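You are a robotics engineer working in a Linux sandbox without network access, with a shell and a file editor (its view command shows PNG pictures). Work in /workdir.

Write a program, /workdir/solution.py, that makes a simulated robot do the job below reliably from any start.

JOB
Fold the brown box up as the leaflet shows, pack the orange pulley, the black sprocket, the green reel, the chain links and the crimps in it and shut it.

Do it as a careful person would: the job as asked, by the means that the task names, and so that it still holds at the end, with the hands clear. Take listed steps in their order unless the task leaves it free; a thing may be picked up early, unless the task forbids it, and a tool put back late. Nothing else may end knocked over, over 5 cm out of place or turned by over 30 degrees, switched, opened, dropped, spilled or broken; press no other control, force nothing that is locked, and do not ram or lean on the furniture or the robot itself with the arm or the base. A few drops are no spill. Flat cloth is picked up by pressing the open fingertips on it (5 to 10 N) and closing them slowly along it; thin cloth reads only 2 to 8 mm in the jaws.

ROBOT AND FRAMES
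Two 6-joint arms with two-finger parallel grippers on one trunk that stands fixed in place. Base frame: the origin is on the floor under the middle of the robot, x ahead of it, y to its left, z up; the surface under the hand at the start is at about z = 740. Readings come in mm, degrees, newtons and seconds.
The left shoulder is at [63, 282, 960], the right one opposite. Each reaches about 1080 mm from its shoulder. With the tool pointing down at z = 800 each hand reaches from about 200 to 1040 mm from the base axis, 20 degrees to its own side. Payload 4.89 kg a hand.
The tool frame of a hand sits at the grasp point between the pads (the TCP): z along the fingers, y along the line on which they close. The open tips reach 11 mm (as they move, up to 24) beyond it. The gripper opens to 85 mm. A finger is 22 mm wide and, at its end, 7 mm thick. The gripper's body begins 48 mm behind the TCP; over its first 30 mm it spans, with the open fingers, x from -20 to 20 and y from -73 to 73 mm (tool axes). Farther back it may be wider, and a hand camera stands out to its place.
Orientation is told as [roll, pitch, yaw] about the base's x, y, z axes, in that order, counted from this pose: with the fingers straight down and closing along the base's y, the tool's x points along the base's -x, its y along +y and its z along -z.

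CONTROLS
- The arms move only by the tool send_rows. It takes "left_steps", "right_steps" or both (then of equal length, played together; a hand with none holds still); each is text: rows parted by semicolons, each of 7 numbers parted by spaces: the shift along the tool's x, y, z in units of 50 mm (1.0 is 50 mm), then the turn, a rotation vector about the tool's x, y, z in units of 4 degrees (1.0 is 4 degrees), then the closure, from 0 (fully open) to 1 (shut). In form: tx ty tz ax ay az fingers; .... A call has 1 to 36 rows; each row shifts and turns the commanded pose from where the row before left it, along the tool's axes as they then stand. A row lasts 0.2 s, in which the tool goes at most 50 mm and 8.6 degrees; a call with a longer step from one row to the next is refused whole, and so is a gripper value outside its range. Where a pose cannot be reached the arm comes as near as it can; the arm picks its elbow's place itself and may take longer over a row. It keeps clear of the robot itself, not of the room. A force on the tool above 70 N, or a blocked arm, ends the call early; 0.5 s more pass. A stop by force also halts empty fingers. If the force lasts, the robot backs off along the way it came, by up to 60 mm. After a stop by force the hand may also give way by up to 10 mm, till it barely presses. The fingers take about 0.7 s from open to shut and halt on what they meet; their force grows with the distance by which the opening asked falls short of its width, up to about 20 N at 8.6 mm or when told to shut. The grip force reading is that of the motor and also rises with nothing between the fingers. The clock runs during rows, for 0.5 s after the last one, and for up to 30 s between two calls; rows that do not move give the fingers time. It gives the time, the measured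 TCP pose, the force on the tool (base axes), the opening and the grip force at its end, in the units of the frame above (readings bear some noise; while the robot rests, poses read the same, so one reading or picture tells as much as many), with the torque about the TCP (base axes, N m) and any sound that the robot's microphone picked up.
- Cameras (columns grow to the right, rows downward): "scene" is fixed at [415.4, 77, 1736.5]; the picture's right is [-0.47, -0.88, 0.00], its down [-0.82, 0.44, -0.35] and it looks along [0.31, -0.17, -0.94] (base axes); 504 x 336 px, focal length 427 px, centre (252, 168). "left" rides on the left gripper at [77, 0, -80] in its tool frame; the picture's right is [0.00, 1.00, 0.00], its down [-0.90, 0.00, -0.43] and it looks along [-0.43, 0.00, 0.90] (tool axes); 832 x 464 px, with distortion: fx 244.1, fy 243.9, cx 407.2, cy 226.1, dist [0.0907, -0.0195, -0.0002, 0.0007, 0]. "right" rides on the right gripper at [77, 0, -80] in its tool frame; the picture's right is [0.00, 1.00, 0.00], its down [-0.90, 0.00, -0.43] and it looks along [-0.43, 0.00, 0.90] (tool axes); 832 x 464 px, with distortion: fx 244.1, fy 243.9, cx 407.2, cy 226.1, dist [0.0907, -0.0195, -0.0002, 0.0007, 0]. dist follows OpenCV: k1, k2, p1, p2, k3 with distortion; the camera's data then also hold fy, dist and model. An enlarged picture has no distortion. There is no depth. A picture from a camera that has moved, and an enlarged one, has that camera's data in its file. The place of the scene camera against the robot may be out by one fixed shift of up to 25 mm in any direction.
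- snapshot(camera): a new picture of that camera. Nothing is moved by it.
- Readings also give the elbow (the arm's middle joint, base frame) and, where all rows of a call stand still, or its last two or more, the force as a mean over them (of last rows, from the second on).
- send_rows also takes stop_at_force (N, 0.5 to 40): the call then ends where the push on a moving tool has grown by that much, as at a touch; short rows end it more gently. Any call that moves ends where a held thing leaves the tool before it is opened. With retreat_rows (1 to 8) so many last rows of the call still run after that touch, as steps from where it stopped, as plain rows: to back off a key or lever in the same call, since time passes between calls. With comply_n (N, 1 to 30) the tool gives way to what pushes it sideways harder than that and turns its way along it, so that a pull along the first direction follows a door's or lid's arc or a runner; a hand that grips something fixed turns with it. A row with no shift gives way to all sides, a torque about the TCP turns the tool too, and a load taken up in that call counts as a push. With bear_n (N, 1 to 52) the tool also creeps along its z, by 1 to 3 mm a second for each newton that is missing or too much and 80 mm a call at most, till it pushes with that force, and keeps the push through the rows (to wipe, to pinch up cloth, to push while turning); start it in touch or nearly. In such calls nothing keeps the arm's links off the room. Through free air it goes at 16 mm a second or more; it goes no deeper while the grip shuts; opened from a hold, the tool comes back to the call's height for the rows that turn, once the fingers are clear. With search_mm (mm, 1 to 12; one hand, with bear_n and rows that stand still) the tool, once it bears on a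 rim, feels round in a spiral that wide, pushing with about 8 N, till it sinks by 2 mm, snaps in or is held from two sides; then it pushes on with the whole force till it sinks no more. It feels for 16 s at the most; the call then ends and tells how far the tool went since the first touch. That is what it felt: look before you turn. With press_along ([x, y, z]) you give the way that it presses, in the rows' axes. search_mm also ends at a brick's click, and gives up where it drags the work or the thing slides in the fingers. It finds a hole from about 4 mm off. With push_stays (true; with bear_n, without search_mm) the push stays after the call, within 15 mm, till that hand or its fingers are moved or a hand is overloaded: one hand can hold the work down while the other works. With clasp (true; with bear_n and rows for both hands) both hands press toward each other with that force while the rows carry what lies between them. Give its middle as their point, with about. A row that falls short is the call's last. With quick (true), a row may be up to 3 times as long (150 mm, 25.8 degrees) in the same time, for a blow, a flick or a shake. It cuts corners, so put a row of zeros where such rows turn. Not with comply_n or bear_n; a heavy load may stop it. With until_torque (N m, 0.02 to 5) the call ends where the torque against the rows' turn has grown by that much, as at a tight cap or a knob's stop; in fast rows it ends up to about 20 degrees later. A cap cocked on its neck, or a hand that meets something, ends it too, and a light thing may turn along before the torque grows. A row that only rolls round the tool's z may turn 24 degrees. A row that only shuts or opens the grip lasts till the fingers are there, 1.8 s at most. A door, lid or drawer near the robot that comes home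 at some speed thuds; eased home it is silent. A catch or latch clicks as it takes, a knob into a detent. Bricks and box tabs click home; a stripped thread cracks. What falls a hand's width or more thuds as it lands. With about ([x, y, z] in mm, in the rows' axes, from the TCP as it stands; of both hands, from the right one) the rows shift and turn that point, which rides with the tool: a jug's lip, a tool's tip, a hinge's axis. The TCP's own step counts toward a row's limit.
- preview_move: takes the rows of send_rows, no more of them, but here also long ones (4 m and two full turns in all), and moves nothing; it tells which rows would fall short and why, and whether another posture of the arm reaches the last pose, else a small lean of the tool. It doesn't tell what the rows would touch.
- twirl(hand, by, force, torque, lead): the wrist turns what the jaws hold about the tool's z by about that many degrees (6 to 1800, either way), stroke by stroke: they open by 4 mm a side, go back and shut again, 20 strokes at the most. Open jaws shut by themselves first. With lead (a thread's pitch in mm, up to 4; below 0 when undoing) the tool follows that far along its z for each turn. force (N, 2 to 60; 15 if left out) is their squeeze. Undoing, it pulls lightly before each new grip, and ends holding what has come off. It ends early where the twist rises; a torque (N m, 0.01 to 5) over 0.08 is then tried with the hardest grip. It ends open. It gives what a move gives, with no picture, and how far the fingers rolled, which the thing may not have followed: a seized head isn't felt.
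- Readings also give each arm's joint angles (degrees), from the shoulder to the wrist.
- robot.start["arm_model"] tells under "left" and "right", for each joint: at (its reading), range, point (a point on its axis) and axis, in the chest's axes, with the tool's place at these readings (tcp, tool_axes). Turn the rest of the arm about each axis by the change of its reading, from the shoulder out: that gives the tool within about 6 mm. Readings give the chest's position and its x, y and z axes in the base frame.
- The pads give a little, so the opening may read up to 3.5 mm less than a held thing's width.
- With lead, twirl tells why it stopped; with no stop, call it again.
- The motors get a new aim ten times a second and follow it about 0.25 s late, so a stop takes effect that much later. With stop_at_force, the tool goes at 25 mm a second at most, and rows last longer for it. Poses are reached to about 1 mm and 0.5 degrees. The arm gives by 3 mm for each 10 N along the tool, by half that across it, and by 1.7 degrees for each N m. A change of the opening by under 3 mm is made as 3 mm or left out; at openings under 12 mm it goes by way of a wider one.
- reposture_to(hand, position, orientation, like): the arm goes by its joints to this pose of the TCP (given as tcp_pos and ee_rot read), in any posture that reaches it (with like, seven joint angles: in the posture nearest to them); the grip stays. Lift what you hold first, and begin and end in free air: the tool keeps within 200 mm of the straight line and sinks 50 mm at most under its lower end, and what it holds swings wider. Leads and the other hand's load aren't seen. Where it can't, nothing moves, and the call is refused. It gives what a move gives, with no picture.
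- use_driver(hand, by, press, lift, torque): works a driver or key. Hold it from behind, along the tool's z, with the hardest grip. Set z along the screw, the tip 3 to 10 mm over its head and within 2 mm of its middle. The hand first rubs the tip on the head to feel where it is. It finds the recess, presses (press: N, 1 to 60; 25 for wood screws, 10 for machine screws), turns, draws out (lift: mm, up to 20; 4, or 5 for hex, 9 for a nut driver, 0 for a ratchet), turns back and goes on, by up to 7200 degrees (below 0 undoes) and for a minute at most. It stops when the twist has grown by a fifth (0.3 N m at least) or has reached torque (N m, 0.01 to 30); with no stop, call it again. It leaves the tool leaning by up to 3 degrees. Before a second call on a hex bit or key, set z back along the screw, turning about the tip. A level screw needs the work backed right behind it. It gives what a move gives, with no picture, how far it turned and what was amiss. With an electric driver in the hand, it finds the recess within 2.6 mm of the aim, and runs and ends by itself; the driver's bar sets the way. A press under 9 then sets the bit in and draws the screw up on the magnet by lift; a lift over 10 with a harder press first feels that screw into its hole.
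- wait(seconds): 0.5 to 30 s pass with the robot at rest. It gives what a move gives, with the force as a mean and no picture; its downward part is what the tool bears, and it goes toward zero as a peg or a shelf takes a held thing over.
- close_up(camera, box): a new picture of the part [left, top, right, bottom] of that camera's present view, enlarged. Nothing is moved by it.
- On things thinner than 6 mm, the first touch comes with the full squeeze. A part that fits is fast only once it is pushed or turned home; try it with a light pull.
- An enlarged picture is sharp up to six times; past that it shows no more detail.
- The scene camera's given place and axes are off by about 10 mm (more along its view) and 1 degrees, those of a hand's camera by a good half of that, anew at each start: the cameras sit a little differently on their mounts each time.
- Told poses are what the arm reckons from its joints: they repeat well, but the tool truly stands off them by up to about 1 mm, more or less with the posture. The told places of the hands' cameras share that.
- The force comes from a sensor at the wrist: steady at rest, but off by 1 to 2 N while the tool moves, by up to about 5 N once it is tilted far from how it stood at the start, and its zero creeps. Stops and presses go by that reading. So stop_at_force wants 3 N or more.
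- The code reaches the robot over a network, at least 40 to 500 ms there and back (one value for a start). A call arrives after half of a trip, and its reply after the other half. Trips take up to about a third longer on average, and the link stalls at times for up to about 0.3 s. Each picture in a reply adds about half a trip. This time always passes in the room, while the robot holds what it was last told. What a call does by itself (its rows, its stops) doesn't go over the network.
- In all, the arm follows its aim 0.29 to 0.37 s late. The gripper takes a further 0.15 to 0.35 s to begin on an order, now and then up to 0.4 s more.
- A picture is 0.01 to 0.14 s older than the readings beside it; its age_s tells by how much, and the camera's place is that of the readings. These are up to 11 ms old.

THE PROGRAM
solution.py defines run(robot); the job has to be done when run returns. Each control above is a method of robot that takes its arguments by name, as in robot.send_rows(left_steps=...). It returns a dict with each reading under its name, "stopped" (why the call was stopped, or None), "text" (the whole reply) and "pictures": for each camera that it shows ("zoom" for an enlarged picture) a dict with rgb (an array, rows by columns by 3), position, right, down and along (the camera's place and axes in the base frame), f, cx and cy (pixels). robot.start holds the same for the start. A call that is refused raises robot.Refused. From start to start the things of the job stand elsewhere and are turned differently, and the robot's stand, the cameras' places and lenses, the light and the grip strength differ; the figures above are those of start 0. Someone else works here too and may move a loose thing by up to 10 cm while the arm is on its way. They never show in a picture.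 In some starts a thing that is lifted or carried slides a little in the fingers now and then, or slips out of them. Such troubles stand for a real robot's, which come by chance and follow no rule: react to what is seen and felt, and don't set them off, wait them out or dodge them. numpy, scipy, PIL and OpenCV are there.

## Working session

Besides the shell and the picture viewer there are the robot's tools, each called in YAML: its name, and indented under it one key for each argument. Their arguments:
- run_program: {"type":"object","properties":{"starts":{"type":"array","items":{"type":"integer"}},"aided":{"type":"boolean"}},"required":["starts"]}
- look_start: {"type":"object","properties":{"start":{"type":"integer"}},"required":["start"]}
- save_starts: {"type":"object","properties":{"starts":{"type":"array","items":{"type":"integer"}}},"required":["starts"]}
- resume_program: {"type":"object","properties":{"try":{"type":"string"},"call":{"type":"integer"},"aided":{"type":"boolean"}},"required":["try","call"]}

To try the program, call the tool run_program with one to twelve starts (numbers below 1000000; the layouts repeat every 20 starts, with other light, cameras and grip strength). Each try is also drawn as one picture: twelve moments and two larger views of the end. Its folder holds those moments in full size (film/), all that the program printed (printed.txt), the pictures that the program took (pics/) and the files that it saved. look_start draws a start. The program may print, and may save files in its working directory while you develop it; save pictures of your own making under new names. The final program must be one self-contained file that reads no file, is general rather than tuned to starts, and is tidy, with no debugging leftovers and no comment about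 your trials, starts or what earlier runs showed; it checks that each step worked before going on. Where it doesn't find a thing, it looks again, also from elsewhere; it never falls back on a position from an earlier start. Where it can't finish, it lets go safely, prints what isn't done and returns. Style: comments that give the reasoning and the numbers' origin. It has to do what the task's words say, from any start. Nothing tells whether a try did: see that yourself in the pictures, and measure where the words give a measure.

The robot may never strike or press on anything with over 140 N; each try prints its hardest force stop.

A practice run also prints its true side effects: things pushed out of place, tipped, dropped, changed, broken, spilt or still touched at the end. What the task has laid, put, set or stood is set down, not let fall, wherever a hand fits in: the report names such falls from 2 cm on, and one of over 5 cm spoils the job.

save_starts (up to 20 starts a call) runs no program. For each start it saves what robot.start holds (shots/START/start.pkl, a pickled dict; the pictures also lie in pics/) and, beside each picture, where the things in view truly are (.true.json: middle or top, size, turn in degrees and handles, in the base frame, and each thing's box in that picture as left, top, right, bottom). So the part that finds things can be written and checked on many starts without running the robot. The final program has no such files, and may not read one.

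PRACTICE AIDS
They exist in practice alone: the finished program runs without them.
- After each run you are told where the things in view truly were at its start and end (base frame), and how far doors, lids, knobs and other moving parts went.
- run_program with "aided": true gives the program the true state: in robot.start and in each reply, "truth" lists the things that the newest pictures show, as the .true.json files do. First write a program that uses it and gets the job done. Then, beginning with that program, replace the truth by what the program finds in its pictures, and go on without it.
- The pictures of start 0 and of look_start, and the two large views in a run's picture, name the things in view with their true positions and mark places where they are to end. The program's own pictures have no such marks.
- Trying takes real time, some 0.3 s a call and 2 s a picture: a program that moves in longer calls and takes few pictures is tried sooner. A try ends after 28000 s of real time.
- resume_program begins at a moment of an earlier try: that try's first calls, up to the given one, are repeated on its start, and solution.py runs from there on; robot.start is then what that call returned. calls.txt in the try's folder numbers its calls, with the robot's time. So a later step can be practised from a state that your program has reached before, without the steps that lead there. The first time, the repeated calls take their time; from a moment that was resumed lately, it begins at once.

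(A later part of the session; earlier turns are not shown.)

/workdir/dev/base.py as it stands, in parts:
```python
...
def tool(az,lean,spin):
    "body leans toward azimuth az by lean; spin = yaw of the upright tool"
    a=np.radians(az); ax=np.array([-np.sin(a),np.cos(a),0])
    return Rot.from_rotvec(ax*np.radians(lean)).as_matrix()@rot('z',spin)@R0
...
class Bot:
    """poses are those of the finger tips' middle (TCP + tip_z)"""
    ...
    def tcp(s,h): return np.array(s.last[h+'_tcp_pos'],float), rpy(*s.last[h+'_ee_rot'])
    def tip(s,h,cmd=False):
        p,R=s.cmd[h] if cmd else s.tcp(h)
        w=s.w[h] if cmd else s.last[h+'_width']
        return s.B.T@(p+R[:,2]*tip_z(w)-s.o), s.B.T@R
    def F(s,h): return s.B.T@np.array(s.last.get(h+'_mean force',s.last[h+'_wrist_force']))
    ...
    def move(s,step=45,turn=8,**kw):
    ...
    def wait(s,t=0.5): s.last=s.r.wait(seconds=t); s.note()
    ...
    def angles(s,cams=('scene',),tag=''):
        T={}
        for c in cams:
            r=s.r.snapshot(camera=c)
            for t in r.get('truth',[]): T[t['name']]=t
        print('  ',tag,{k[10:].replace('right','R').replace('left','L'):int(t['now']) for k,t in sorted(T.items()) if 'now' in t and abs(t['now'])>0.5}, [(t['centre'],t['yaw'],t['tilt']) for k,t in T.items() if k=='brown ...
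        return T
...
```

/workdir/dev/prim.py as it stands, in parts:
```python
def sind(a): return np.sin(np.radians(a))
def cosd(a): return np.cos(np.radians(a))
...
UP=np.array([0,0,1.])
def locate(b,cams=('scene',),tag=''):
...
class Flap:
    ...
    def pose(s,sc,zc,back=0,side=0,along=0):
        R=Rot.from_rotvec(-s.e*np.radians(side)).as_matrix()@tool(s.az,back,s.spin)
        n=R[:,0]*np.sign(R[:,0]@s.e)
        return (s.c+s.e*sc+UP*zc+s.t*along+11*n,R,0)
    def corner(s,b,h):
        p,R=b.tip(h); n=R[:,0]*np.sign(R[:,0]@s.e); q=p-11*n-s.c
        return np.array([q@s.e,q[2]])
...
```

```bash
cd /workdir; grep -n . runs/012_start3/calls.txt | sed -n 12,36p | tr '\n' ';'; cat dev/base.py dev/prim.py > solution.py; cat >> solution.py <<'EOF'
def run(robot):
    b=Bot(robot); locate(b); h='right'
    f=Flap((89,0),0,48,0); L=48
    def sh(t): print(t,'corner',f.corner(b,h),'F',b.F(h),'left',b.tip('left')[0],b.F('left'),'tilt',np.degrees(b.tip(h)[1][:2,2]))
    b.move(**{h:f.pose(L+5,10)},step=25); b.move(**{h:f.pose(L+5,-4)},step=2.5,stop_at_force=4); sh('touch')
    z0=f.corner(b,h)[1]+0.4
    b.move(**{h:[f.pose(L+5,z0),f.pose(L+2,z0)]},step=4); sh('near')
    pa=[float(v) for v in b.tip(h,True)[1].T@-f.e]
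    b.move(**{h:[f.pose(L+2-0.001*i,z0) for i in range(1,9)]},bear_n=18,press_along=pa); sh('bear'); b.wait(); sh('wait'); b.angles()
    b.cmd[h]=b.tcp(h); c=f.corner(b,h)
    b.move(**{h:f.pose(c[0]-8,z0)},step=2); sh('pos'); b.angles()
    for a in (4,8,12,16,20,25,30,35):
        b.move(**{h:f.pose(c[0]-8-L*(1-cosd(a)),z0+L*sind(a))},step=2); sh(a); b.angles()
    print(' '*1500)
EOF
```

```text
12:12 21.3 s send_rows;13:13 21.4 s snapshot;14:14 24.2 s send_rows;15:15 26.3 s send_rows;16:16 27.4 s send_rows;17:17 33.0 s send_rows;18:18 35.0 s send_rows;19:19 35.2 s snapshot;20:20 36.6 s send_rows;21:21 42.2 s send_rows;22:22 42.4 s snapshot;23:23 44.3 s send_rows;24:24 44.4 s snapshot;25:25 47.9 s send_rows;26:26 49.1 s send_rows;27:27 51.1 s send_rows;28:28 52.3 s send_rows;29:29 57.9 s send_rows;30:30 60.5 s send_rows;31:31 60.6 s snapshot;32:32 62.1 s send_rows;33:33 67.9 s send_rows;34:34 68.0 s snapshot;35:35 70.1 s send_rows;36:36 70.2 s snapshot;
```

resume_program:
  try: "012_start3"
  call: 25
  aided: true

```text
start 3: the program ran to its end; ended at 70 s after 25 calls; force stops 0; side effects: spares box is still touched; picture: runs/013_start3/film.png
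truly, at the start (base frame, mm): brown box middle [745.0, -199.0, 741.0], turned -180.0 degrees; orange pulley middle [665.0, 170.0, 758.0], turned -90.0 degrees; brown box inside top [745.0, -200.0, 743.0], turned -180.0 degrees; black sprocket middle [705.0, 90.0, 758.0], turned -90.0 degrees; green reel middle [750.0, 170.0, 759.0], turned -90.0 degrees; chain links middle [795.0, 90.0, 759.0], turned -90.0 degrees; crimps middle [840.0, 170.0, 759.0], turned -90.0 degrees; brown box right side middle [632.0, -199.0, 741.0], turned to 0.0 degrees (shut 90.0, open 0.0); brown box back wall middle [745.0, -305.0, 741.0], turned to -0.0 degrees (shut 90.0, open 0.0); brown box right back ear middle [632.0, -304.0, 741.0], turned to 0.0 degrees (shut 90.0, open 0.0); brown box front wall middle [745.0, -93.0, 741.0], turned to -0.0 degrees (shut 90.0, open 0.0); brown box right front ear middle [631.0, -92.0, 741.0], turned to -0.0 degrees (shut 90.0, open 0.0); brown box wall top middle [744.0, -66.0, 741.0], turned to -0.0 degrees (shut 90.0, open 0.0); brown box left side middle [858.0, -198.0, 741.0], turned to 0.0 degrees (shut 90.0, open 0.0); brown box inner wall middle [744.0, -39.0, 741.0], turned to 0.0 degrees (shut 90.0, open 0.0); brown box left back ear middle [858.0, -304.0, 741.0], turned to 0.0 degrees (shut 90.0, open 0.0)
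truly, at the end (base frame, mm): brown box middle [671.0, -191.0, 741.0], turned -178.0 degrees; orange pulley middle [665.0, 170.0, 758.0], turned -90.0 degrees; brown box inside top [671.0, -193.0, 743.0], turned -178.0 degrees; black sprocket middle [705.0, 90.0, 758.0], turned -90.0 degrees; green reel middle [750.0, 170.0, 759.0], turned -90.0 degrees; chain links middle [795.0, 90.0, 759.0], turned -90.0 degrees; brown box left side middle [784.0, -187.0, 744.0], turned to 5.9 degrees (shut 90.0, open 0.0); brown box front wall middle [667.0, -85.0, 742.0], turned to 0.1 degrees (shut 90.0, open 0.0); brown box wall top middle [666.0, -58.0, 742.0], turned to -0.0 degrees (shut 90.0, open 0.0); brown box left front ear middle [780.0, -80.0, 744.0], turned to 0.0 degrees (shut 90.0, open 0.0); brown box left back ear middle [788.0, -292.0, 744.0], turned to 0.1 degrees (shut 90.0, open 0.0); brown box right side middle [558.0, -195.0, 744.0], turned to 4.8 degrees (shut 90.0, open 0.0); brown box inner wall middle [666.0, -31.0, 742.0], turned to -0.0 degrees (shut 90.0, open 0.0); brown box right front ear middle [555.0, -87.0, 744.0], turned to 0.1 degrees (shut 90.0, open 0.0); brown box back wall middle [675.0, -297.0, 742.0], turned to 0.0 degrees (shut 90.0, open 0.0); box leaflet middle [972.0, -122.0, 885.0], turned -88.0 degrees
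truly, parts that move: brown box right side turns from 90 (shut) to 0 (open) degrees: 0 at the start, 0 to 4.8 on the way, 4.8 at the end; brown box back wall turns from 90 (shut) to 0 (open) degrees: -0 at the start, -0 to -0 on the way, 0 at the end; brown box right back ear turns from 90 (shut) to 0 (open) degrees: 0 at the start, 0 to 0 on the way, 0 at the end; brown box front wall turns from 90 (shut) to 0 (open) degrees: -0 at the start, -0 to 0.1 on the way, 0.1 at the end; brown box right front ear turns from 90 (shut) to 0 (open) degrees: -0 at the start, -0 to 0.1 on the way, 0.1 at the end; brown box wall top turns from 90 (shut) to 0 (open) degrees: -0 at the start, -0 to -0 on the way, -0 at the end; brown box left side turns from 90 (shut) to 0 (open) degrees: 0 at the start, 0 to 22.5 on the way, 5.9 at the end; brown box inner wall turns from 90 (shut) to 0 (open) degrees: 0 at the start, 0 to 0 on the way, -0 at the end
 11.2] F [24.6 -5.6  0.9] left [-6.8 22.5  7.2] [-13.1   6.   41.7] tilt [ 0.6 -0.3]
    {'L side': 13, 'R side': 4} [([671.0, -191.0, 741.0], -178.0, 0)]
16 corner [38.8 14.6] F [24.4 -5.   2.3] left [-6.8 22.5  7.2] [-13.    6.1  41.5] tilt [ 0.5 -0.3]
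    {'L side': 18, 'R side': 4} [([671.0, -191.0, 741.0], -178.0, 0)]
20 corner [37.5 18.1] F [23.9 -5.3  4.3] left [-6.9 22.5  7.2] [-13.1   6.1  41.4] tilt [ 0.5 -0.3]
    {'L side': 22, 'R side': 4} [([671.0, -191.0, 741.0], -178.0, 0)]
25 corner [27.2 18.1] F [ 0.9  1.  -0.8] left [-6.9 22.5  7.2] [-12.5   5.6  40.7] tilt [-1.2 -0. ]
    {'L side': 5, 'R side': 4} [([671.0, -191.0, 741.0], -178.0, 0)]
30 corner [25.4 21.2] F [0.1 0.4 0.4] left [-6.9 22.4  7.2] [-12.3   5.4  40.6] tilt [-1.2 -0. ]
    {'L side': 5, 'R side': 4} [([671.0, -191.0, 741.0], -178.0, 0)]
35 corner [23.2 25.1] F [ 0.6  0.4 -0.3] left [-6.8 22.4  7.2] [-11.9   5.4  40.7] tilt [-1.2 -0. ]
    {'L side': 5, 'R side': 4} [([671.0, -191.0, 741.0], -178.0, 0)]
```

```bash
cd /workdir; cat $(ls -d runs/* | tail -1)/printed.txt | cut -c1-220 | grep -v 'stopped in row'
```

```text
    {'R side': 4} [([677.0, -190.0, 741.0], -177.0, 0)]
touch corner [52.6 -1.1] F [0.3 1.3 2. ] left [-1.2 22.5  7.3] [ 4.   2.  38.3] tilt [0.1 0. ]
near corner [50.  -0.4] F [0.3 1.1 0.6] left [-1.2 22.5  7.3] [ 3.9  1.7 38.3] tilt [0.1 0. ]
bear corner [45.6  1.9] F [13.5 -0.7  0.1] left [-3.1 22.8  7.3] [-1.3  3.9 39.7] tilt [ 1.  -0.1]
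wait corner [45.5  1.9] F [16.5 -0.9  0. ] left [-3.2 22.8  7.3] [-3.3  4.5 40. ] tilt [ 1.  -0.1]
    {'L side': 2, 'R side': 4} [([675.0, -190.0, 741.0], -178.0, 0)]
pos corner [42.4  1.2] F [28.4 -4.5  2.2] left [-6.  22.3  7.4] [-11.5   5.9  41.5] tilt [ 0.7 -0.2]
    {'L side': 1, 'R side': 4} [([672.0, -191.0, 741.0], -178.0, 0)]
4 corner [41.   4.4] F [25.7 -5.8  0.7] left [-6.7 22.5  7.2] [-12.7   6.   41.5] tilt [ 0.7 -0.3]
    {'L side': 5, 'R side': 4} [([671.0, -191.0, 741.0], -178.0, 0)]
8 corner [40.6  7.4] F [25.9 -5.3  0.8] left [-6.7 22.5  7.2] [-12.9   5.9  41.5] tilt [ 0.6 -0.3]
    {'L side': 9, 'R side': 4} [([671.0, -191.0, 741.0], -178.0, 0)]
12 corner [40.  11.2] F [24.6 -5.6  0.9] left [-6.8 22.5  7.2] [-13.1   6.   41.7] tilt [ 0.6 -0.3]
    {'L side': 13, 'R side': 4} [([671.0, -191.0, 741.0], -178.0, 0)]
16 corner [38.8 14.6] F [24.4 -5.   2.3] left [-6.8 22.5  7.2] [-13.    6.1  41.5] tilt [ 0.5 -0.3]
    {'L side': 18, 'R side': 4} [([671.0, -191.0, 741.0], -178.0, 0)]
20 corner [37.5 18.1] F [23.9 -5.3  4.3] left [-6.9 22.5  7.2] [-13.1   6.1  41.4] tilt [ 0.5 -0.3]
    {'L side': 22, 'R side': 4} [([671.0, -191.0, 741.0], -178.0, 0)]
25 corner [27.2 18.1] F [ 0.9  1.  -0.8] left [-6.9 22.5  7.2] [-12.5   5.6  40.7] tilt [-1.2 -0. ]
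    {'L side': 5, 'R side': 4} [([671.0, -191.0, 741.0], -178.0, 0)]
30 corner [25.4 21.2] F [0.1 0.4 0.4] left [-6.9 22.4  7.2] [-12.3   5.4  40.6] tilt [-1.2 -0. ]
    {'L side': 5, 'R side': 4} [([671.0, -191.0, 741.0], -178.0, 0)]
35 corner [23.2 25.1] F [ 0.6  0.4 -0.3] left [-6.8 22.4  7.2] [-11.9   5.4  40.7] tilt [-1.2 -0. ]
    {'L side': 5, 'R side': 4} [([671.0, -191.0, 741.0], -178.0, 0)]
                                                                                                                                                                                                                            
```

```bash
cd /workdir; cat dev/base.py dev/prim.py > solution.py; cat >> solution.py <<'EOF'
def test(b,h,f,k,pre,half=11,top=42,zlo=0.0):
    L=f.L
    def pose(sc,zc,back=0):
        R=tool(f.az,back,f.spin); ax=0 if half==11 else 1
        n=R[:,ax]*np.sign(R[:,ax]@f.e); return (f.c+f.e*sc+UP*zc+half*n,R,0)
    def cor():
        p,R=b.tip(h); ax=0 if half==11 else 1
        n=R[:,ax]*np.sign(R[:,ax]@f.e); q=p-half*n-f.c; return np.array([q@f.e,q[2]])
    b.move(**{h:pose(L+9,10)},step=25); b.move(**{h:pose(L+9,-4)},step=2.5,stop_at_force=4)
    z0=cor()[1]+zlo
    b.move(**{h:pose(L-pre,z0)},step=3); out=[(0,*cor(),-(-b.F(h)@f.e),b.F(h)[2])]
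    for a in range(6,top+1,6):
        b.move(**{h:pose(L*cosd(a)-pre,z0+L*sind(a),k*a)},step=2); out.append((a,*cor(),b.F(h)@f.e,b.F(h)[2]))
        if b.F(h)@f.e<3: break
    print('k',k,'pre',pre,'half',half,'z0 %.1f'%z0,' | '.join('%d: %.1f %.1f F %.0f %.0f'%o for o in out))
    c=cor(); b.move(**{h:[pose(L+4,c[1]+1,k*a),pose(L+15,c[1]+1)]},step=6); locate(b)
def run(robot):
    b=Bot(robot); locate(b); h='right'
    f=Flap((-89,0),180,48,0)
    test(b,h,f,0.5,11)
    test(b,h,f,0,9,top=54)
    b.move(right=[([-150,-130,110],tool(0,0,0)),([140,-130,110],tool(0,0,90)),([160,0,40],)])
    f=Flap((89,0),0,48,90)
    test(b,h,f,0,11,half=7.5)
    print(' '*1500)
EOF
```

```text
(no output)
```

resume_program:
  try: "011_start3"
  call: 12
  aided: true

```text
start 3: the program ran to its end; ended at 72 s after 32 calls; force stops 0; side effects: spares box is still touched; picture: runs/014_start3/film.png
truly, at the start (base frame, mm): brown box middle [745.0, -199.0, 741.0], turned -180.0 degrees; orange pulley middle [665.0, 170.0, 758.0], turned -90.0 degrees; brown box inside top [745.0, -200.0, 743.0], turned -180.0 degrees; black sprocket middle [705.0, 90.0, 758.0], turned -90.0 degrees; green reel middle [750.0, 170.0, 759.0], turned -90.0 degrees; chain links middle [795.0, 90.0, 759.0], turned -90.0 degrees; crimps middle [840.0, 170.0, 759.0], turned -90.0 degrees; brown box right side middle [632.0, -199.0, 741.0], turned to 0.0 degrees (shut 90.0, open 0.0); brown box back wall middle [745.0, -305.0, 741.0], turned to -0.0 degrees (shut 90.0, open 0.0); brown box right back ear middle [632.0, -304.0, 741.0], turned to 0.0 degrees (shut 90.0, open 0.0); brown box front wall middle [745.0, -93.0, 741.0], turned to -0.0 degrees (shut 90.0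, open 0.0); brown box right front ear middle [631.0, -92.0, 741.0], turned to -0.0 degrees (shut 90.0, open 0.0); brown box wall top middle [744.0, -66.0, 741.0], turned to -0.0 degrees (shut 90.0, open 0.0); brown box left side middle [858.0, -198.0, 741.0], turned to 0.0 degrees (shut 90.0, open 0.0); brown box inner wall middle [744.0, -39.0, 741.0], turned to 0.0 degrees (shut 90.0, open 0.0); brown box left back ear middle [858.0, -304.0, 741.0], turned to 0.0 degrees (shut 90.0, open 0.0)
truly, at the end (base frame, mm): brown box middle [671.0, -192.0, 741.0], turned -179.0 degrees; orange pulley middle [665.0, 170.0, 758.0], turned -90.0 degrees; brown box inside top [671.0, -193.0, 743.0], turned -179.0 degrees; black sprocket middle [705.0, 90.0, 758.0], turned -90.0 degrees; green reel middle [750.0, 170.0, 759.0], turned -90.0 degrees; brown box left side middle [783.0, -189.0, 750.0], turned to 20.3 degrees (shut 90.0, open 0.0); brown box front wall middle [669.0, -86.0, 742.0], turned to 0.0 degrees (shut 90.0, open 0.0); brown box wall top middle [668.0, -59.0, 742.0], turned to -0.0 degrees (shut 90.0, open 0.0); brown box right side middle [558.0, -195.0, 741.0], turned to 0.0 degrees (shut 90.0, open 0.0); brown box inner wall middle [667.0, -32.0, 742.0], turned to -0.0 degrees (shut 90.0, open 0.0); brown box left back ear middle [785.0, -294.0, 750.0], turned to 0.0 degrees (shut 90.0, open 0.0); brown box left front ear middle [780.0, -81.0, 750.0], turned to 0.0 degrees (shut 90.0, open 0.0); brown box right front ear middle [556.0, -87.0, 742.0], turned to 0.0 degrees (shut 90.0, open 0.0); brown box back wall middle [674.0, -297.0, 741.0], turned to 0.0 degrees (shut 90.0, open 0.0); box leaflet middle [972.0, -122.0, 885.0], turned -88.0 degrees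; brown box right back ear middle [561.0, -300.0, 742.0], turned to 0.0 degrees (shut 90.0, open 0.0)
truly, parts that move: brown box right side turns from 90 (shut) to 0 (open) degrees: 0 at the start, 0 to 0 on the way, 0 at the end; brown box back wall turns from 90 (shut) to 0 (open) degrees: -0 at the start, -0 to -0 on the way, 0 at the end; brown box right back ear turns from 90 (shut) to 0 (open) degrees: 0 at the start, 0 to 0 on the way, 0 at the end; brown box front wall turns from 90 (shut) to 0 (open) degrees: -0 at the start, -0 to -0 on the way, 0 at the end; brown box right front ear turns from 90 (shut) to 0 (open) degrees: -0 at the start, -0 to -0 on the way, 0 at the end; brown box wall top turns from 90 (shut) to 0 (open) degrees: -0 at the start, -0 to -0 on the way, -0 at the end; brown box left side turns from 90 (shut) to 0 (open) degrees: 0 at the start, 0 to 48.5 on the way, 20.3 at the end; brown box inner wall turns from 90 (shut) to 0 (open) degrees: 0 at the start, 0 to 0 on the way, -0 at the end
    {} [([672.0, -191.0, 741.0], -178.0, 0)]
k 0.5 pre 11 half 11 z0 -4.0 0: 53.5 -4.2 F 46 13 | 6: 53.1 -4.7 F 42 -1 | 12: 53.2 -4.2 F 40 -12 | 18: 53.2 -3.9 F 41 -22 | 24: 31.7 15.6 F 0 -0
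    {} [([672.0, -191.0, 741.0], -178.0, 0)]
k 0 pre 9 half 11 z0 -3.9 0: 53.7 -4.4 F 42 10 | 6: 53.7 -4.3 F 38 -0 | 12: 53.7 -4.3 F 38 -15 | 18: 53.7 -2.3 F 39 -20 | 24: 33.6 15.9 F 1 0
    {} [([672.0, -191.0, 741.0], -178.0, 0)]
k 0 pre 11 half 7.5 z0 -0.9 0: 43.6 1.6 F 20 0 | 6: 42.9 6.0 F 19 0 | 12: 42.0 10.9 F 18 0 | 18: 40.1 16.5 F 16 1 | 24: 37.9 21.2 F 16 3 | 30: 34.9 26.2 F 14 4 | 36: 31.7 30.8 F 12 3 | 42: 27.9 34.8 F 10 4
    {'L side': 20} [([671.0, -192.0, 741.0], -179.0, 0)]
```

```bash
cd /workdir; cat $(ls -d runs/* | tail -1)/printed.txt | cut -c1-420 | grep -v 'stopped in row'
```

```text
    {} [([672.0, -191.0, 741.0], -178.0, 0)]
k 0.5 pre 11 half 11 z0 -4.0 0: 53.5 -4.2 F 46 13 | 6: 53.1 -4.7 F 42 -1 | 12: 53.2 -4.2 F 40 -12 | 18: 53.2 -3.9 F 41 -22 | 24: 31.7 15.6 F 0 -0
    {} [([672.0, -191.0, 741.0], -178.0, 0)]
k 0 pre 9 half 11 z0 -3.9 0: 53.7 -4.4 F 42 10 | 6: 53.7 -4.3 F 38 -0 | 12: 53.7 -4.3 F 38 -15 | 18: 53.7 -2.3 F 39 -20 | 24: 33.6 15.9 F 1 0
    {} [([672.0, -191.0, 741.0], -178.0, 0)]
k 0 pre 11 half 7.5 z0 -0.9 0: 43.6 1.6 F 20 0 | 6: 42.9 6.0 F 19 0 | 12: 42.0 10.9 F 18 0 | 18: 40.1 16.5 F 16 1 | 24: 37.9 21.2 F 16 3 | 30: 34.9 26.2 F 14 4 | 36: 31.7 30.8 F 12 3 | 42: 27.9 34.8 F 10 4
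    {'L side': 20} [([671.0, -192.0, 741.0], -179.0, 0)]
                                                                                                                                                                                                                                                                                                                                                                                                                                    
```

```bash
cd /workdir; ls; ls dev runs; cat dev/base.py; cat dev/prim.py
```

```text
dev
pics
runs
shots
solution.py
start0
dev:
base.py
fake.py
kin.py
prim.py
search.py
vis.py

runs:
002_start0
003_start3
004_start3
005_start3
006_start3
007_start3
008_start3
009_start3
010_start3
011_start3
012_start3
013_start3
014_start3
import numpy as np, cv2, pickle
from scipy.spatial.transform import Rotation as Rot
np.set_printoptions(precision=1,suppress=True,linewidth=200)
R0=np.diag([-1.,1.,-1.])
def rpy(r,p,y): return Rot.from_euler('xyz',[r,p,y],degrees=True).as_matrix()@R0
def rot(ax,a): return Rot.from_euler(ax,a,degrees=True).as_matrix()
def tip_z(w): return 11+np.sqrt(57.5**2-(37-(85.4-w)/2)**2)-44
def tool(az,lean,spin):
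    "body leans toward azimuth az by lean; spin = yaw of the upright tool"
    a=np.radians(az); ax=np.array([-np.sin(a),np.cos(a),0])
    return Rot.from_rotvec(ax*np.radians(lean)).as_matrix()@rot('z',spin)@R0
H=('left','right')
class Bot:
    """poses are those of the finger tips' middle (TCP + tip_z)"""
    def __init__(s,robot):
        s.r=robot; s.last=robot.start
        s.cmd={h:s.tcp(h) for h in H}
        s.w={h:(0 if s.last[h+'_width']<1 else min(85,s.last[h+'_width'])) for h in H}
        s.B=np.eye(3); s.o=np.zeros(3)
    def tcp(s,h): return np.array(s.last[h+'_tcp_pos'],float), rpy(*s.last[h+'_ee_rot'])
    def tip(s,h,cmd=False):
        p,R=s.cmd[h] if cmd else s.tcp(h)
        w=s.w[h] if cmd else s.last[h+'_width']
        return s.B.T@(p+R[:,2]*tip_z(w)-s.o), s.B.T@R
    def F(s,h): return s.B.T@np.array(s.last.get(h+'_mean force',s.last[h+'_wrist_force']))
    def frame(s,x,y,yaw,z=740):
        s.o=np.array([x,y,z],float); s.B=rot('z',yaw)
    def move(s,step=45,turn=8,**kw):
        paths={h:kw.pop(h) for h in H if h in kw}
        for h in paths:
            if isinstance(paths[h],tuple): paths[h]=[paths[h]]
        N=max(len(p) for p in paths.values())
        cur={h:s.tip(h,True)+(s.w[h],) for h in paths}
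        seq={h:[] for h in paths}
        for k in range(N):
            tg={}; n=1
            for h,p in paths.items():
                t=p[min(k,len(p)-1)]; t=tuple(t)+(None,)*(3-len(t))
                tg[h]=tuple(c if v is None else np.array(v,float) for c,v in zip(cur[h],t))
                a=np.degrees(Rot.from_matrix(cur[h][1].T@tg[h][1]).magnitude())
                n=max(n,int(np.ceil(max(np.linalg.norm(tg[h][0]-cur[h][0])/step,a/turn)-1e-6)))
            for h in paths:
                p,R,w=cur[h]; q,Q,v=tg[h]; rv=Rot.from_matrix(R.T@Q).as_rotvec()
                for i in range(1,n+1):
                    f=i/n; Ri=s.B@R@Rot.from_rotvec(rv*f).as_matrix(); wi=float(w+(v-w)*f)
                    seq[h].append((s.o+s.B@(p+(q-p)*f)-Ri[:,2]*tip_z(wi),Ri,wi))
                cur[h]=tg[h]
        n=len(next(iter(seq.values())))
        for i in range(0,n,36):
            args={}
            for h in seq:
                p,R=s.cmd[h]; rows=[]
                for q,Q,w in seq[h][i:i+36]:
                    rows.append(list(R.T@(q-p)/50)+list(np.degrees(Rot.from_matrix(R.T@Q).as_rotvec())/4)+[np.clip(1-w/85,0,1)]); p,R=q,Q
                s.cmd[h]=(p,R); s.w[h]=w
                args[h+'_steps']=';'.join(' '.join('%.5f'%v for v in r) for r in rows)
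            s.last=s.r.send_rows(**args,**kw)
            s.note()
            if s.last['stopped']:
                for h in seq: s.cmd[h]=s.tcp(h)
                break
        return s.last['stopped']
    def note(s):
        for l in s.last['text'].split('\n'):
            if l and not l.startswith(('stopped in row','time','left_','right_','chest','left joints','right joints','stops so','truth')): print('   >',l[:250])
    def wait(s,t=0.5): s.last=s.r.wait(seconds=t); s.note()
    def show(s,tag,hs=H):
        print(tag,'t=%.0f'%s.last['time'],*['%s tip %s cmd %s F %s w %.1f'%(h[0],s.tip(h)[0],s.tip(h,True)[0],s.F(h),s.last[h+'_width']) for h in hs])
    def angles(s,cams=('scene',),tag=''):
        T={}
        for c in cams:
            r=s.r.snapshot(camera=c)
            for t in r.get('truth',[]): T[t['name']]=t
        print('  ',tag,{k[10:].replace('right','R').replace('left','L'):int(t['now']) for k,t in sorted(T.items()) if 'now' in t and abs(t['now'])>0.5}, [(t['centre'],t['yaw'],t['tilt']) for k,t in T.items() if k=='brown box'])
        return T
    def hold(s,h,n,rows=6):
        R=s.cmd[h][1]; g=np.clip(1-s.w[h]/85,0,1)
        s.last=s.r.send_rows(**{h+'_steps':';'.join(['0 0 0 0 0 0 %.4f'%g]*rows)},bear_n=n,push_stays=True,press_along=[float(v) for v in R.T@[0,0,-1]]); s.note()
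def sind(a): return np.sin(np.radians(a))
def cosd(a): return np.cos(np.radians(a))
def unit(a): return np.array([cosd(a),sind(a),0.])
UP=np.array([0,0,1.])
def locate(b,cams=('scene',),tag=''):
    T=b.angles(cams,tag)
    M={'':(0,0),' left side':(89,0),' right side':(-89,0),' back wall':(0,-81.5),' front wall':(0,81.5)}
    A=[];Bq=[]
    for k,m in M.items():
        t=T.get('brown box'+k)
        if t: A.append(m); Bq.append(t.get('pivot',t['centre'])[:2])
    A=np.array(A,float);Bq=np.array(Bq); a=A-A.mean(0); c=Bq-Bq.mean(0)
    if len(A)<3: print('poor frame',len(A)); return T
    yaw=np.degrees(np.arctan2((a[:,0]*c[:,1]-a[:,1]*c[:,0]).sum(),(a*c).sum()))
    o=Bq.mean(0)-rot('z',yaw)[:2,:2]@A.mean(0); b.frame(o[0],o[1],yaw)
    return T
def low(R,w=0):
    "height of the tips' middle over their lowest corner"
    return 11*abs(R[2,0])+(w/2+7.5)*abs(R[2,1])
def press(b,h,uv,R,n,w=0,pre=(0,0),top=3):
    z=top+low(R,w)
    b.move(**{h:([uv[0],uv[1],z+8],R,w)},step=25)
    b.move(**{h:([uv[0],uv[1],z+0.5],R,w)},step=5)
    b.hold(h,n,8)
    F=b.F(h)
    d=b.B@np.array([(F[0]+pre[0])/2.6,(F[1]+pre[1])/2.6,0])
    Rw=b.cmd[h][1]; g=np.clip(1-w/85,0,1); r=Rw.T@d/50/3
    b.last=b.r.send_rows(**{h+'_steps':';'.join(['%.5f %.5f %.5f 0 0 0 %.4f'%(*r,g)]*3+['0 0 0 0 0 0 %.4f'%g]*3)},bear_n=n,push_stays=True,press_along=[float(v) for v in Rw.T@[0,0,-1]]); b.note()
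    b.cmd[h]=b.tcp(h)
    print('press',h,F,'->',b.F(h),b.tip(h)[0])
def unpress(b,h,dz=15):
    b.cmd[h]=b.tcp(h); p=b.tip(h,True)[0]
    b.move(**{h:(p+[0,0,dz],)},step=8)
class Flap:
    "hinge through c, flap points to azimuth az, length L; tool spin as given"
    def __init__(s,c,az,L,spin): s.c=np.array([c[0],c[1],0.]); s.az=az; s.e=unit(az); s.t=unit(az+90); s.L=L; s.spin=spin
    def pose(s,sc,zc,back=0,side=0,along=0):
        R=Rot.from_rotvec(-s.e*np.radians(side)).as_matrix()@tool(s.az,back,s.spin)
        n=R[:,0]*np.sign(R[:,0]@s.e)
        return (s.c+s.e*sc+UP*zc+s.t*along+11*n,R,0)
    def corner(s,b,h):
        p,R=b.tip(h); n=R[:,0]*np.sign(R[:,0]@s.e); q=p-11*n-s.c
        return np.array([q@s.e,q[2]])
def lift(b,h,f,N=18,ang=35):
    L=f.L
    b.move(**{h:f.pose(L+5,10)},step=25); b.move(**{h:f.pose(L+5,-4)},step=2.5,stop_at_force=4)
    z0=f.corner(b,h)[1]+0.4
    b.move(**{h:[f.pose(L+5,z0),f.pose(L+2,z0)]},step=4)
    pa=[float(v) for v in b.tip(h,True)[1].T@-f.e]
    path=[f.pose(L+2-0.001*i,z0) for i in range(1,9)]+[f.pose(L*cosd(a)+2,z0+L*sind(a)) for a in np.arange(2,ang+0.1,2.2)]
    b.move(**{h:path},bear_n=N,press_along=pa)
    c=f.corner(b,h); print('lift: z0 %.1f corner'%z0,c,'r %.1f'%np.hypot(*c),'F',b.F(h))
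    b.cmd[h]=b.tcp(h)
    b.move(**{h:f.pose(L+8,c[1])},step=6)
def over(b,h,f,ang,r=None,back=25,side=0,along=0,rest=13):
    L=f.L; r=r or L-10
    b.move(**{h:f.pose(L+8,2)},step=12)
    path=[f.pose(L*cosd(rest)+1,2)]
    for a in (20,30,40,50):
        k=(a-20)/30; path.append(f.pose(L*cosd(a)-1.5-3*k,1.5+L*sind(a)-11))
    for a in list(np.arange(62,ang-4,10))+[ang]:
        k=min(1,(a-50)/60)
        path.append(f.pose(r*cosd(a)+1.5*sind(a),1.5+r*sind(a)-1.5*cosd(a),back*k,side*k,along*k))
    b.move(**{h:path},step=7); print('over: corner',f.corner(b,h),'F',b.F(h))
    return path
def away(b,h,f,back=25,side=0,along=0):
    b.move(**{h:[f.pose(-10,f.L+12,back,side,along),f.pose(10,f.L+25,back,side,along)]},step=12)
```

```bash
cd /workdir; cat dev/kin.py; cat dev/fake.py; cat dev/vis.py; sed -n '/^def run/,$p' solution.py
```

```text
import numpy as np, pickle
from scipy.spatial.transform import Rotation as Rot
from scipy.spatial import cKDTree
S0=pickle.load(open('/workdir/shots/0/start.pkl','rb'))
CH=np.array([0,0,960.])
J=[0,1,3,4,5,6]
def rodr(a,t):
    K=np.array([[0,-a[2],a[1]],[a[2],0,-a[0]],[-a[1],a[0],0]])
    return np.eye(3)+np.sin(t)*K+(1-np.cos(t))*K@K
class Arm:
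    def __init__(s,h):
        m=S0['arm_model'][h]
        s.at=np.array(m['at'])[J]; s.rng=np.array(m['range'])[J]
        s.pt=np.array(m['point'])[J]+CH; s.ax=np.array(m['axis'])[J]; s.ax/=np.linalg.norm(s.ax,axis=1)[:,None]
        s.tcp=np.array(m['tcp'])+CH; s.R=Rot.from_matrix(np.array(m['tool_axes']).T).as_matrix()
    def fk(s,q):
        R=np.eye(3); t=np.zeros(3); P=[];A=[]
        for i in range(6):
            p=R@s.pt[i]+t; a=R@s.ax[i]; P.append(p); A.append(a)
            Q=rodr(a,np.radians(q[i]-s.at[i])); R=Q@R; t=Q@(t-p)+p
        return R@s.tcp+t,R@s.R,np.array(P),np.array(A)
    def ik(s,p,R,q):
        q=np.array(q,float)
        for it in range(60):
            x,Q,P,A=s.fk(q)
            e=np.r_[p-x,200*Rot.from_matrix(R@Q.T).as_rotvec()]
            if np.abs(e).max()<0.05: break
            Jm=np.vstack([np.cross(A,x-P).T,200*A.T])
            d=np.degrees(Jm.T@np.linalg.solve(Jm@Jm.T+25*np.eye(6),e))
            d*=min(1,10/np.abs(d).max())
            q=np.clip(q+d,s.rng[:,0],s.rng[:,1])
        return q,np.abs(e).max()
    def capsules(s,q):
        x,R,P,A=s.fk(q)
        sh=P[1]; el=P[2]; n=A[1]*np.sign((sh-P[0])@A[1])
        el0=el-n*((el-P[0])@n); el_u=el0+n*138; el_f=el0+n*7
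        w1=P[3]; w2=P[4]; w3=P[5]
        return [(sh,el_u,58),(el_u,el_f,62),(el_f,w1,45),(w1-n*20,w2,45),(w2+(w2-w3)*0.2,w3,45),(w3-R[:,2]*20,w3+R[:,2]*50,42)]
ARM={h:Arm(h) for h in('left','right')}
def tip_z(w): return 11+np.sqrt(57.5**2-(37-(85.4-w)/2)**2)-44
def boxpts(lo,hi,d=5):
    g=[np.linspace(a,b,max(2,int(np.ceil(abs(b-a)/d))+1)) for a,b in zip(lo,hi)]
    G=np.stack(np.meshgrid(*g,indexing='ij'),-1); m=np.ones(G.shape[:3],bool); m[1:-1,1:-1,1:-1]=False
    return G[m]
def bar(a,b,hx,r,d=5):
    a=np.array(a,float);b=np.array(b,float);L=np.linalg.norm(b-a);e=(b-a)/L;n=np.array([-e[1],e[0]])
    p=boxpts([-hx,-r*0.7,-r],[hx,L+r*0.7,r],d); yz=a+p[:,1:2]*e+p[:,2:3]*n
    return np.c_[p[:,0],yz]
_c={}
def hand(w):
    k=int(round(w))
    if k in _c: return _c[k]
    w=k; t=tip_z(w); y=w/2
    f=[boxpts([-11,y,t-37.5],[11,y+7.5,t],3),boxpts([-7,y+7,t-45],[7,y+13,t-6],4)]
    j=np.array([y+7.5,t-44.5]); base=np.array([13.2,-77.6]); j2=j+[18,-6.5]; drv=np.array([30.6,-83.6]); cp=drv+(j-base)/57.5@np.array([[0.545,-0.838],[0.838,0.545]])*38*np.array([1,1])
    cp=np.array([57+ (w/85)*11,-68-(w/85)*22])
    f+=[bar(j,j2,13.5,6),bar(base,j,19.5,6),bar(j2,cp,13.5,6),bar(drv,cp,7,6)]
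    f=np.vstack(f); P=[f,f*[1,-1,1],boxpts([-17,-22,-85],[17,22,-48]),boxpts([-17,-40,-95],[17,40,-68])]
    a=np.linspace(0,2*np.pi,40,endpoint=False)
    for z in np.arange(-95,-200,-6.): P.append(np.c_[38*np.cos(a),38*np.sin(a),a*0+z])
    P.append(boxpts([-54,-18,-128],[-27,18,-85]))
    c=boxpts([-22,-22,-26],[22,22,0]); Rc=rodr(np.array([0,1.,0]),np.radians(-25.5)); P.append(c@Rc.T+[77,0,-80])
    P.append(np.linspace([35,0,-125],[80,0,-98],12))
    _c[k]=np.vstack(P); return _c[k]
def segdist(P,a,b):
    d=b-a; t=np.clip((P-a)@d/(d@d),0,1); return np.linalg.norm(P-a-t[:,None]*d,axis=1)
def cloud(p,R,w): return hand(w)@R.T+p
def clearance(L,Rr):
    "each: (q,p,R,w) -> hand-hand, arm-involving distance"
    A=cloud(*L[1:]); B=cloud(*Rr[1:])
    hh=cKDTree(A[::2]).query(B[::2])[0].min()
    ca=ARM['left'].capsules(L[0]); cb=ARM['right'].capsules(Rr[0]); aa=1e9
    for a,b,r in ca[2:]:
        aa=min(aa,segdist(B[::3],a,b).min()-r)
        for c,d,r2 in cb[2:]: aa=min(aa,segdist(np.linspace(c,d,12),a,b).min()-r-r2)
    for a,b,r in cb[2:]: aa=min(aa,segdist(A[::3],a,b).min()-r)
    return hh,aa
import sys,pickle,numpy as np,importlib.util,json
sys.path.insert(0,'/workdir/dev')
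from kin import *
R0=np.diag([-1.,1.,-1.])
class Fake:
    class Refused(Exception): pass
    def __init__(s,n,box=None):
        s.start=pickle.load(open(f'/workdir/shots/{n}/start.pkl','rb')); s.t=0; s.n=0
        s.q={h:np.array(s.start[h+'_joint angles'])[J] for h in ARM}
        s.p={h:np.array(s.start[h+'_tcp_pos']) for h in ARM}
        s.R={h:Rot.from_euler('xyz',s.start[h+'_ee_rot'],degrees=True).as_matrix()@R0 for h in ARM}
        s.w={h:85. for h in ARM}
        T={t['name']:t for c in('scene','left','right') for t in json.load(open(f'/workdir/shots/{n}/pics/000_{c}.true.json'))['things']}
        s.T=T; s.dx=T['orange pulley']['centre'][0]-665; s.dy=T['orange pulley']['centre'][1]-170
        s.box=box or (T['brown box']['centre'][0],T['brown box']['centre'][1],(T['brown box']['yaw']%360)-180)
        s.start['truth']=s.truth(); s.verbose=True
    def truth(s):
        x,y,a=s.box; c,n=np.cos(np.radians(a)),np.sin(np.radians(a))
        return [dict(name='brown box'+k,centre=[x+c*u-n*v,y+n*u+c*v,741],yaw=a,tilt=0) for k,(u,v) in {'':(0,0),' left side':(89,0),' right side':(-89,0),' back wall':(0,-81.5),' front wall':(0,81.5)}.items()]+[s.T[k] for k in('orange pulley','black sprocket','green reel','chain links','crimps')]
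    def reply(s):
        r={'stopped':None,'text':'','time':s.t,'pictures':{},'truth':s.truth()}
        for h in ARM:
            r[h+'_tcp_pos']=list(s.p[h]); r[h+'_ee_rot']=list(Rot.from_matrix(s.R[h]@R0).as_euler('xyz',degrees=True)); r[h+'_width']=s.w[h]
            r[h+'_wrist_force']=[0,0,0]; r[h+'_grasp_force']=0; r[h+'_joint angles']=list(np.insert(s.q[h],2,0)); r[h+'_ft_torque']=[0,0,0]
        return r
    def snapshot(s,camera): return s.reply()
    def wait(s,seconds): s.t+=seconds; return s.reply()
    def send_rows(s,**kw):
        rows={h:np.array([[float(v) for v in r.split()] for r in kw[h+'_steps'].split(';')]) for h in ARM if h+'_steps' in kw}
        n=len(next(iter(rows.values()))); s.n+=1; worst={}
        assert n<=36
        for i in range(n):
            for h,r in rows.items():
                r=r[i]; assert np.linalg.norm(r[:3])<=1.0001 and np.linalg.norm(r[3:6])*4<=8.6,r
                s.p[h]=s.p[h]+s.R[h]@r[:3]*50; s.R[h]=s.R[h]@Rot.from_rotvec(np.radians(r[3:6]*4)).as_matrix(); s.w[h]=85*(1-r[6])
                q0=s.q[h]; s.q[h],e=ARM[h].ik(s.p[h],s.R[h],s.q[h])
                C=cloud(s.p[h],s.R[h],s.w[h]); caps=ARM[h].capsules(s.q[h])
                S=np.vstack([np.c_[np.linspace(a,b,6),np.full(6,r_)] for a,b,r_ in caps[1:]]+[np.c_[C,np.zeros(len(C))]])
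                lx=895+s.dx; nrm=np.array([-0.906,0,0.423]); d=(S[:,:3]-[lx,0,740])@nrm-S[:,3]
                d=np.maximum(d,np.maximum(S[:,2]-S[:,3]-1030,np.abs(S[:,1]+170-s.dy)-260-S[:,3]))
                body=S[(np.linalg.norm(S[:,:3]-s.p[h],axis=1)>s.w[h]/2+40)&(S[:,0]>525+s.dx-S[:,3])]
                v={'ik':-e,'elbow':s.q[h][2],'lim':np.min(np.minimum(s.q[h]-ARM[h].rng[:,0],ARM[h].rng[:,1]-s.q[h])),'wrist':min(abs(s.q[h][4]),180-abs(s.q[h][4])),'leaflet':d.min(),'wall':min(1050+s.dx-(S[:,0]+S[:,3]).max(),570+s.dy-(S[:,1]+S[:,3]).max()),'table':(body[:,2]-body[:,3]).min()-740 if len(body) else 99}
                for k,x in v.items(): worst[h[0]+'.'+k]=min(worst.get(h[0]+'.'+k,1e9),x)
            if i%2==0 or i==n-1:
                hh,aa=clearance(*[(s.q[h],s.p[h],s.R[h],s.w[h]) for h in('left','right')])
                worst['x.hh']=min(worst.get('x.hh',1e9),hh); worst['x.aa']=min(worst.get('x.aa',1e9),aa)
            s.t+=0.2
        lim={'ik':-0.5,'elbow':20,'lim':8,'wrist':15,'leaflet':20,'wall':20,'table':12,'hh':15,'aa':20}
        bad={k:round(float(x),1) for k,x in worst.items() if x<lim[k[2:]]}
        if bad:
            import traceback
            print('  !! call',s.n,bad,[f'{f.name}:{f.lineno}' for f in traceback.extract_stack() if 'solution' in f.filename][:-1])
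        return s.reply()
if __name__=='__main__':
    sp=importlib.util.spec_from_file_location('solution',sys.argv[1]); m=importlib.util.module_from_spec(sp); sp.loader.exec_module(m)
    f=Fake(int(sys.argv[2]),tuple(map(float,sys.argv[3:6])) or None); m.run(f); print('calls',f.n,'t',f.t)
import numpy as np, cv2
def project(cam,P):
    d=np.asarray(P,float)-cam['position']
    z=d@cam['along']; x=d@cam['right']/z; y=d@cam['down']/z
    if 'dist' in cam:
        k1,k2,p1,p2,k3=cam['dist']; r2=x*x+y*y
        g=1+k1*r2+k2*r2*r2+k3*r2**3
        x,y=x*g+2*p1*x*y+p2*(r2+2*x*x), y*g+p1*(r2+2*y*y)+2*p2*x*y
    return np.stack([cam['cx']+cam['f']*x,cam['cy']+cam.get('fy',cam['f'])*y],-1)
def ortho(cam,origin,u,v,nu,nv,res):
    U,V=np.meshgrid(np.arange(nu)*res,np.arange(nv)*res)
    P=np.asarray(origin,float)+U[...,None]*np.asarray(u,float)+V[...,None]*np.asarray(v,float)
    px=project(cam,P).astype(np.float32)
    return cv2.remap(cam['rgb'],px[...,0],px[...,1],cv2.INTER_CUBIC)
def run(robot):
    b=Bot(robot); locate(b); h='right'
    f=Flap((-89,0),180,48,0)
    test(b,h,f,0.5,11)
    test(b,h,f,0,9,top=54)
    b.move(right=[([-150,-130,110],tool(0,0,0)),([140,-130,110],tool(0,0,90)),([160,0,40],)])
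    f=Flap((89,0),0,48,90)
    test(b,h,f,0,11,half=7.5)
    print(' '*1500)
```

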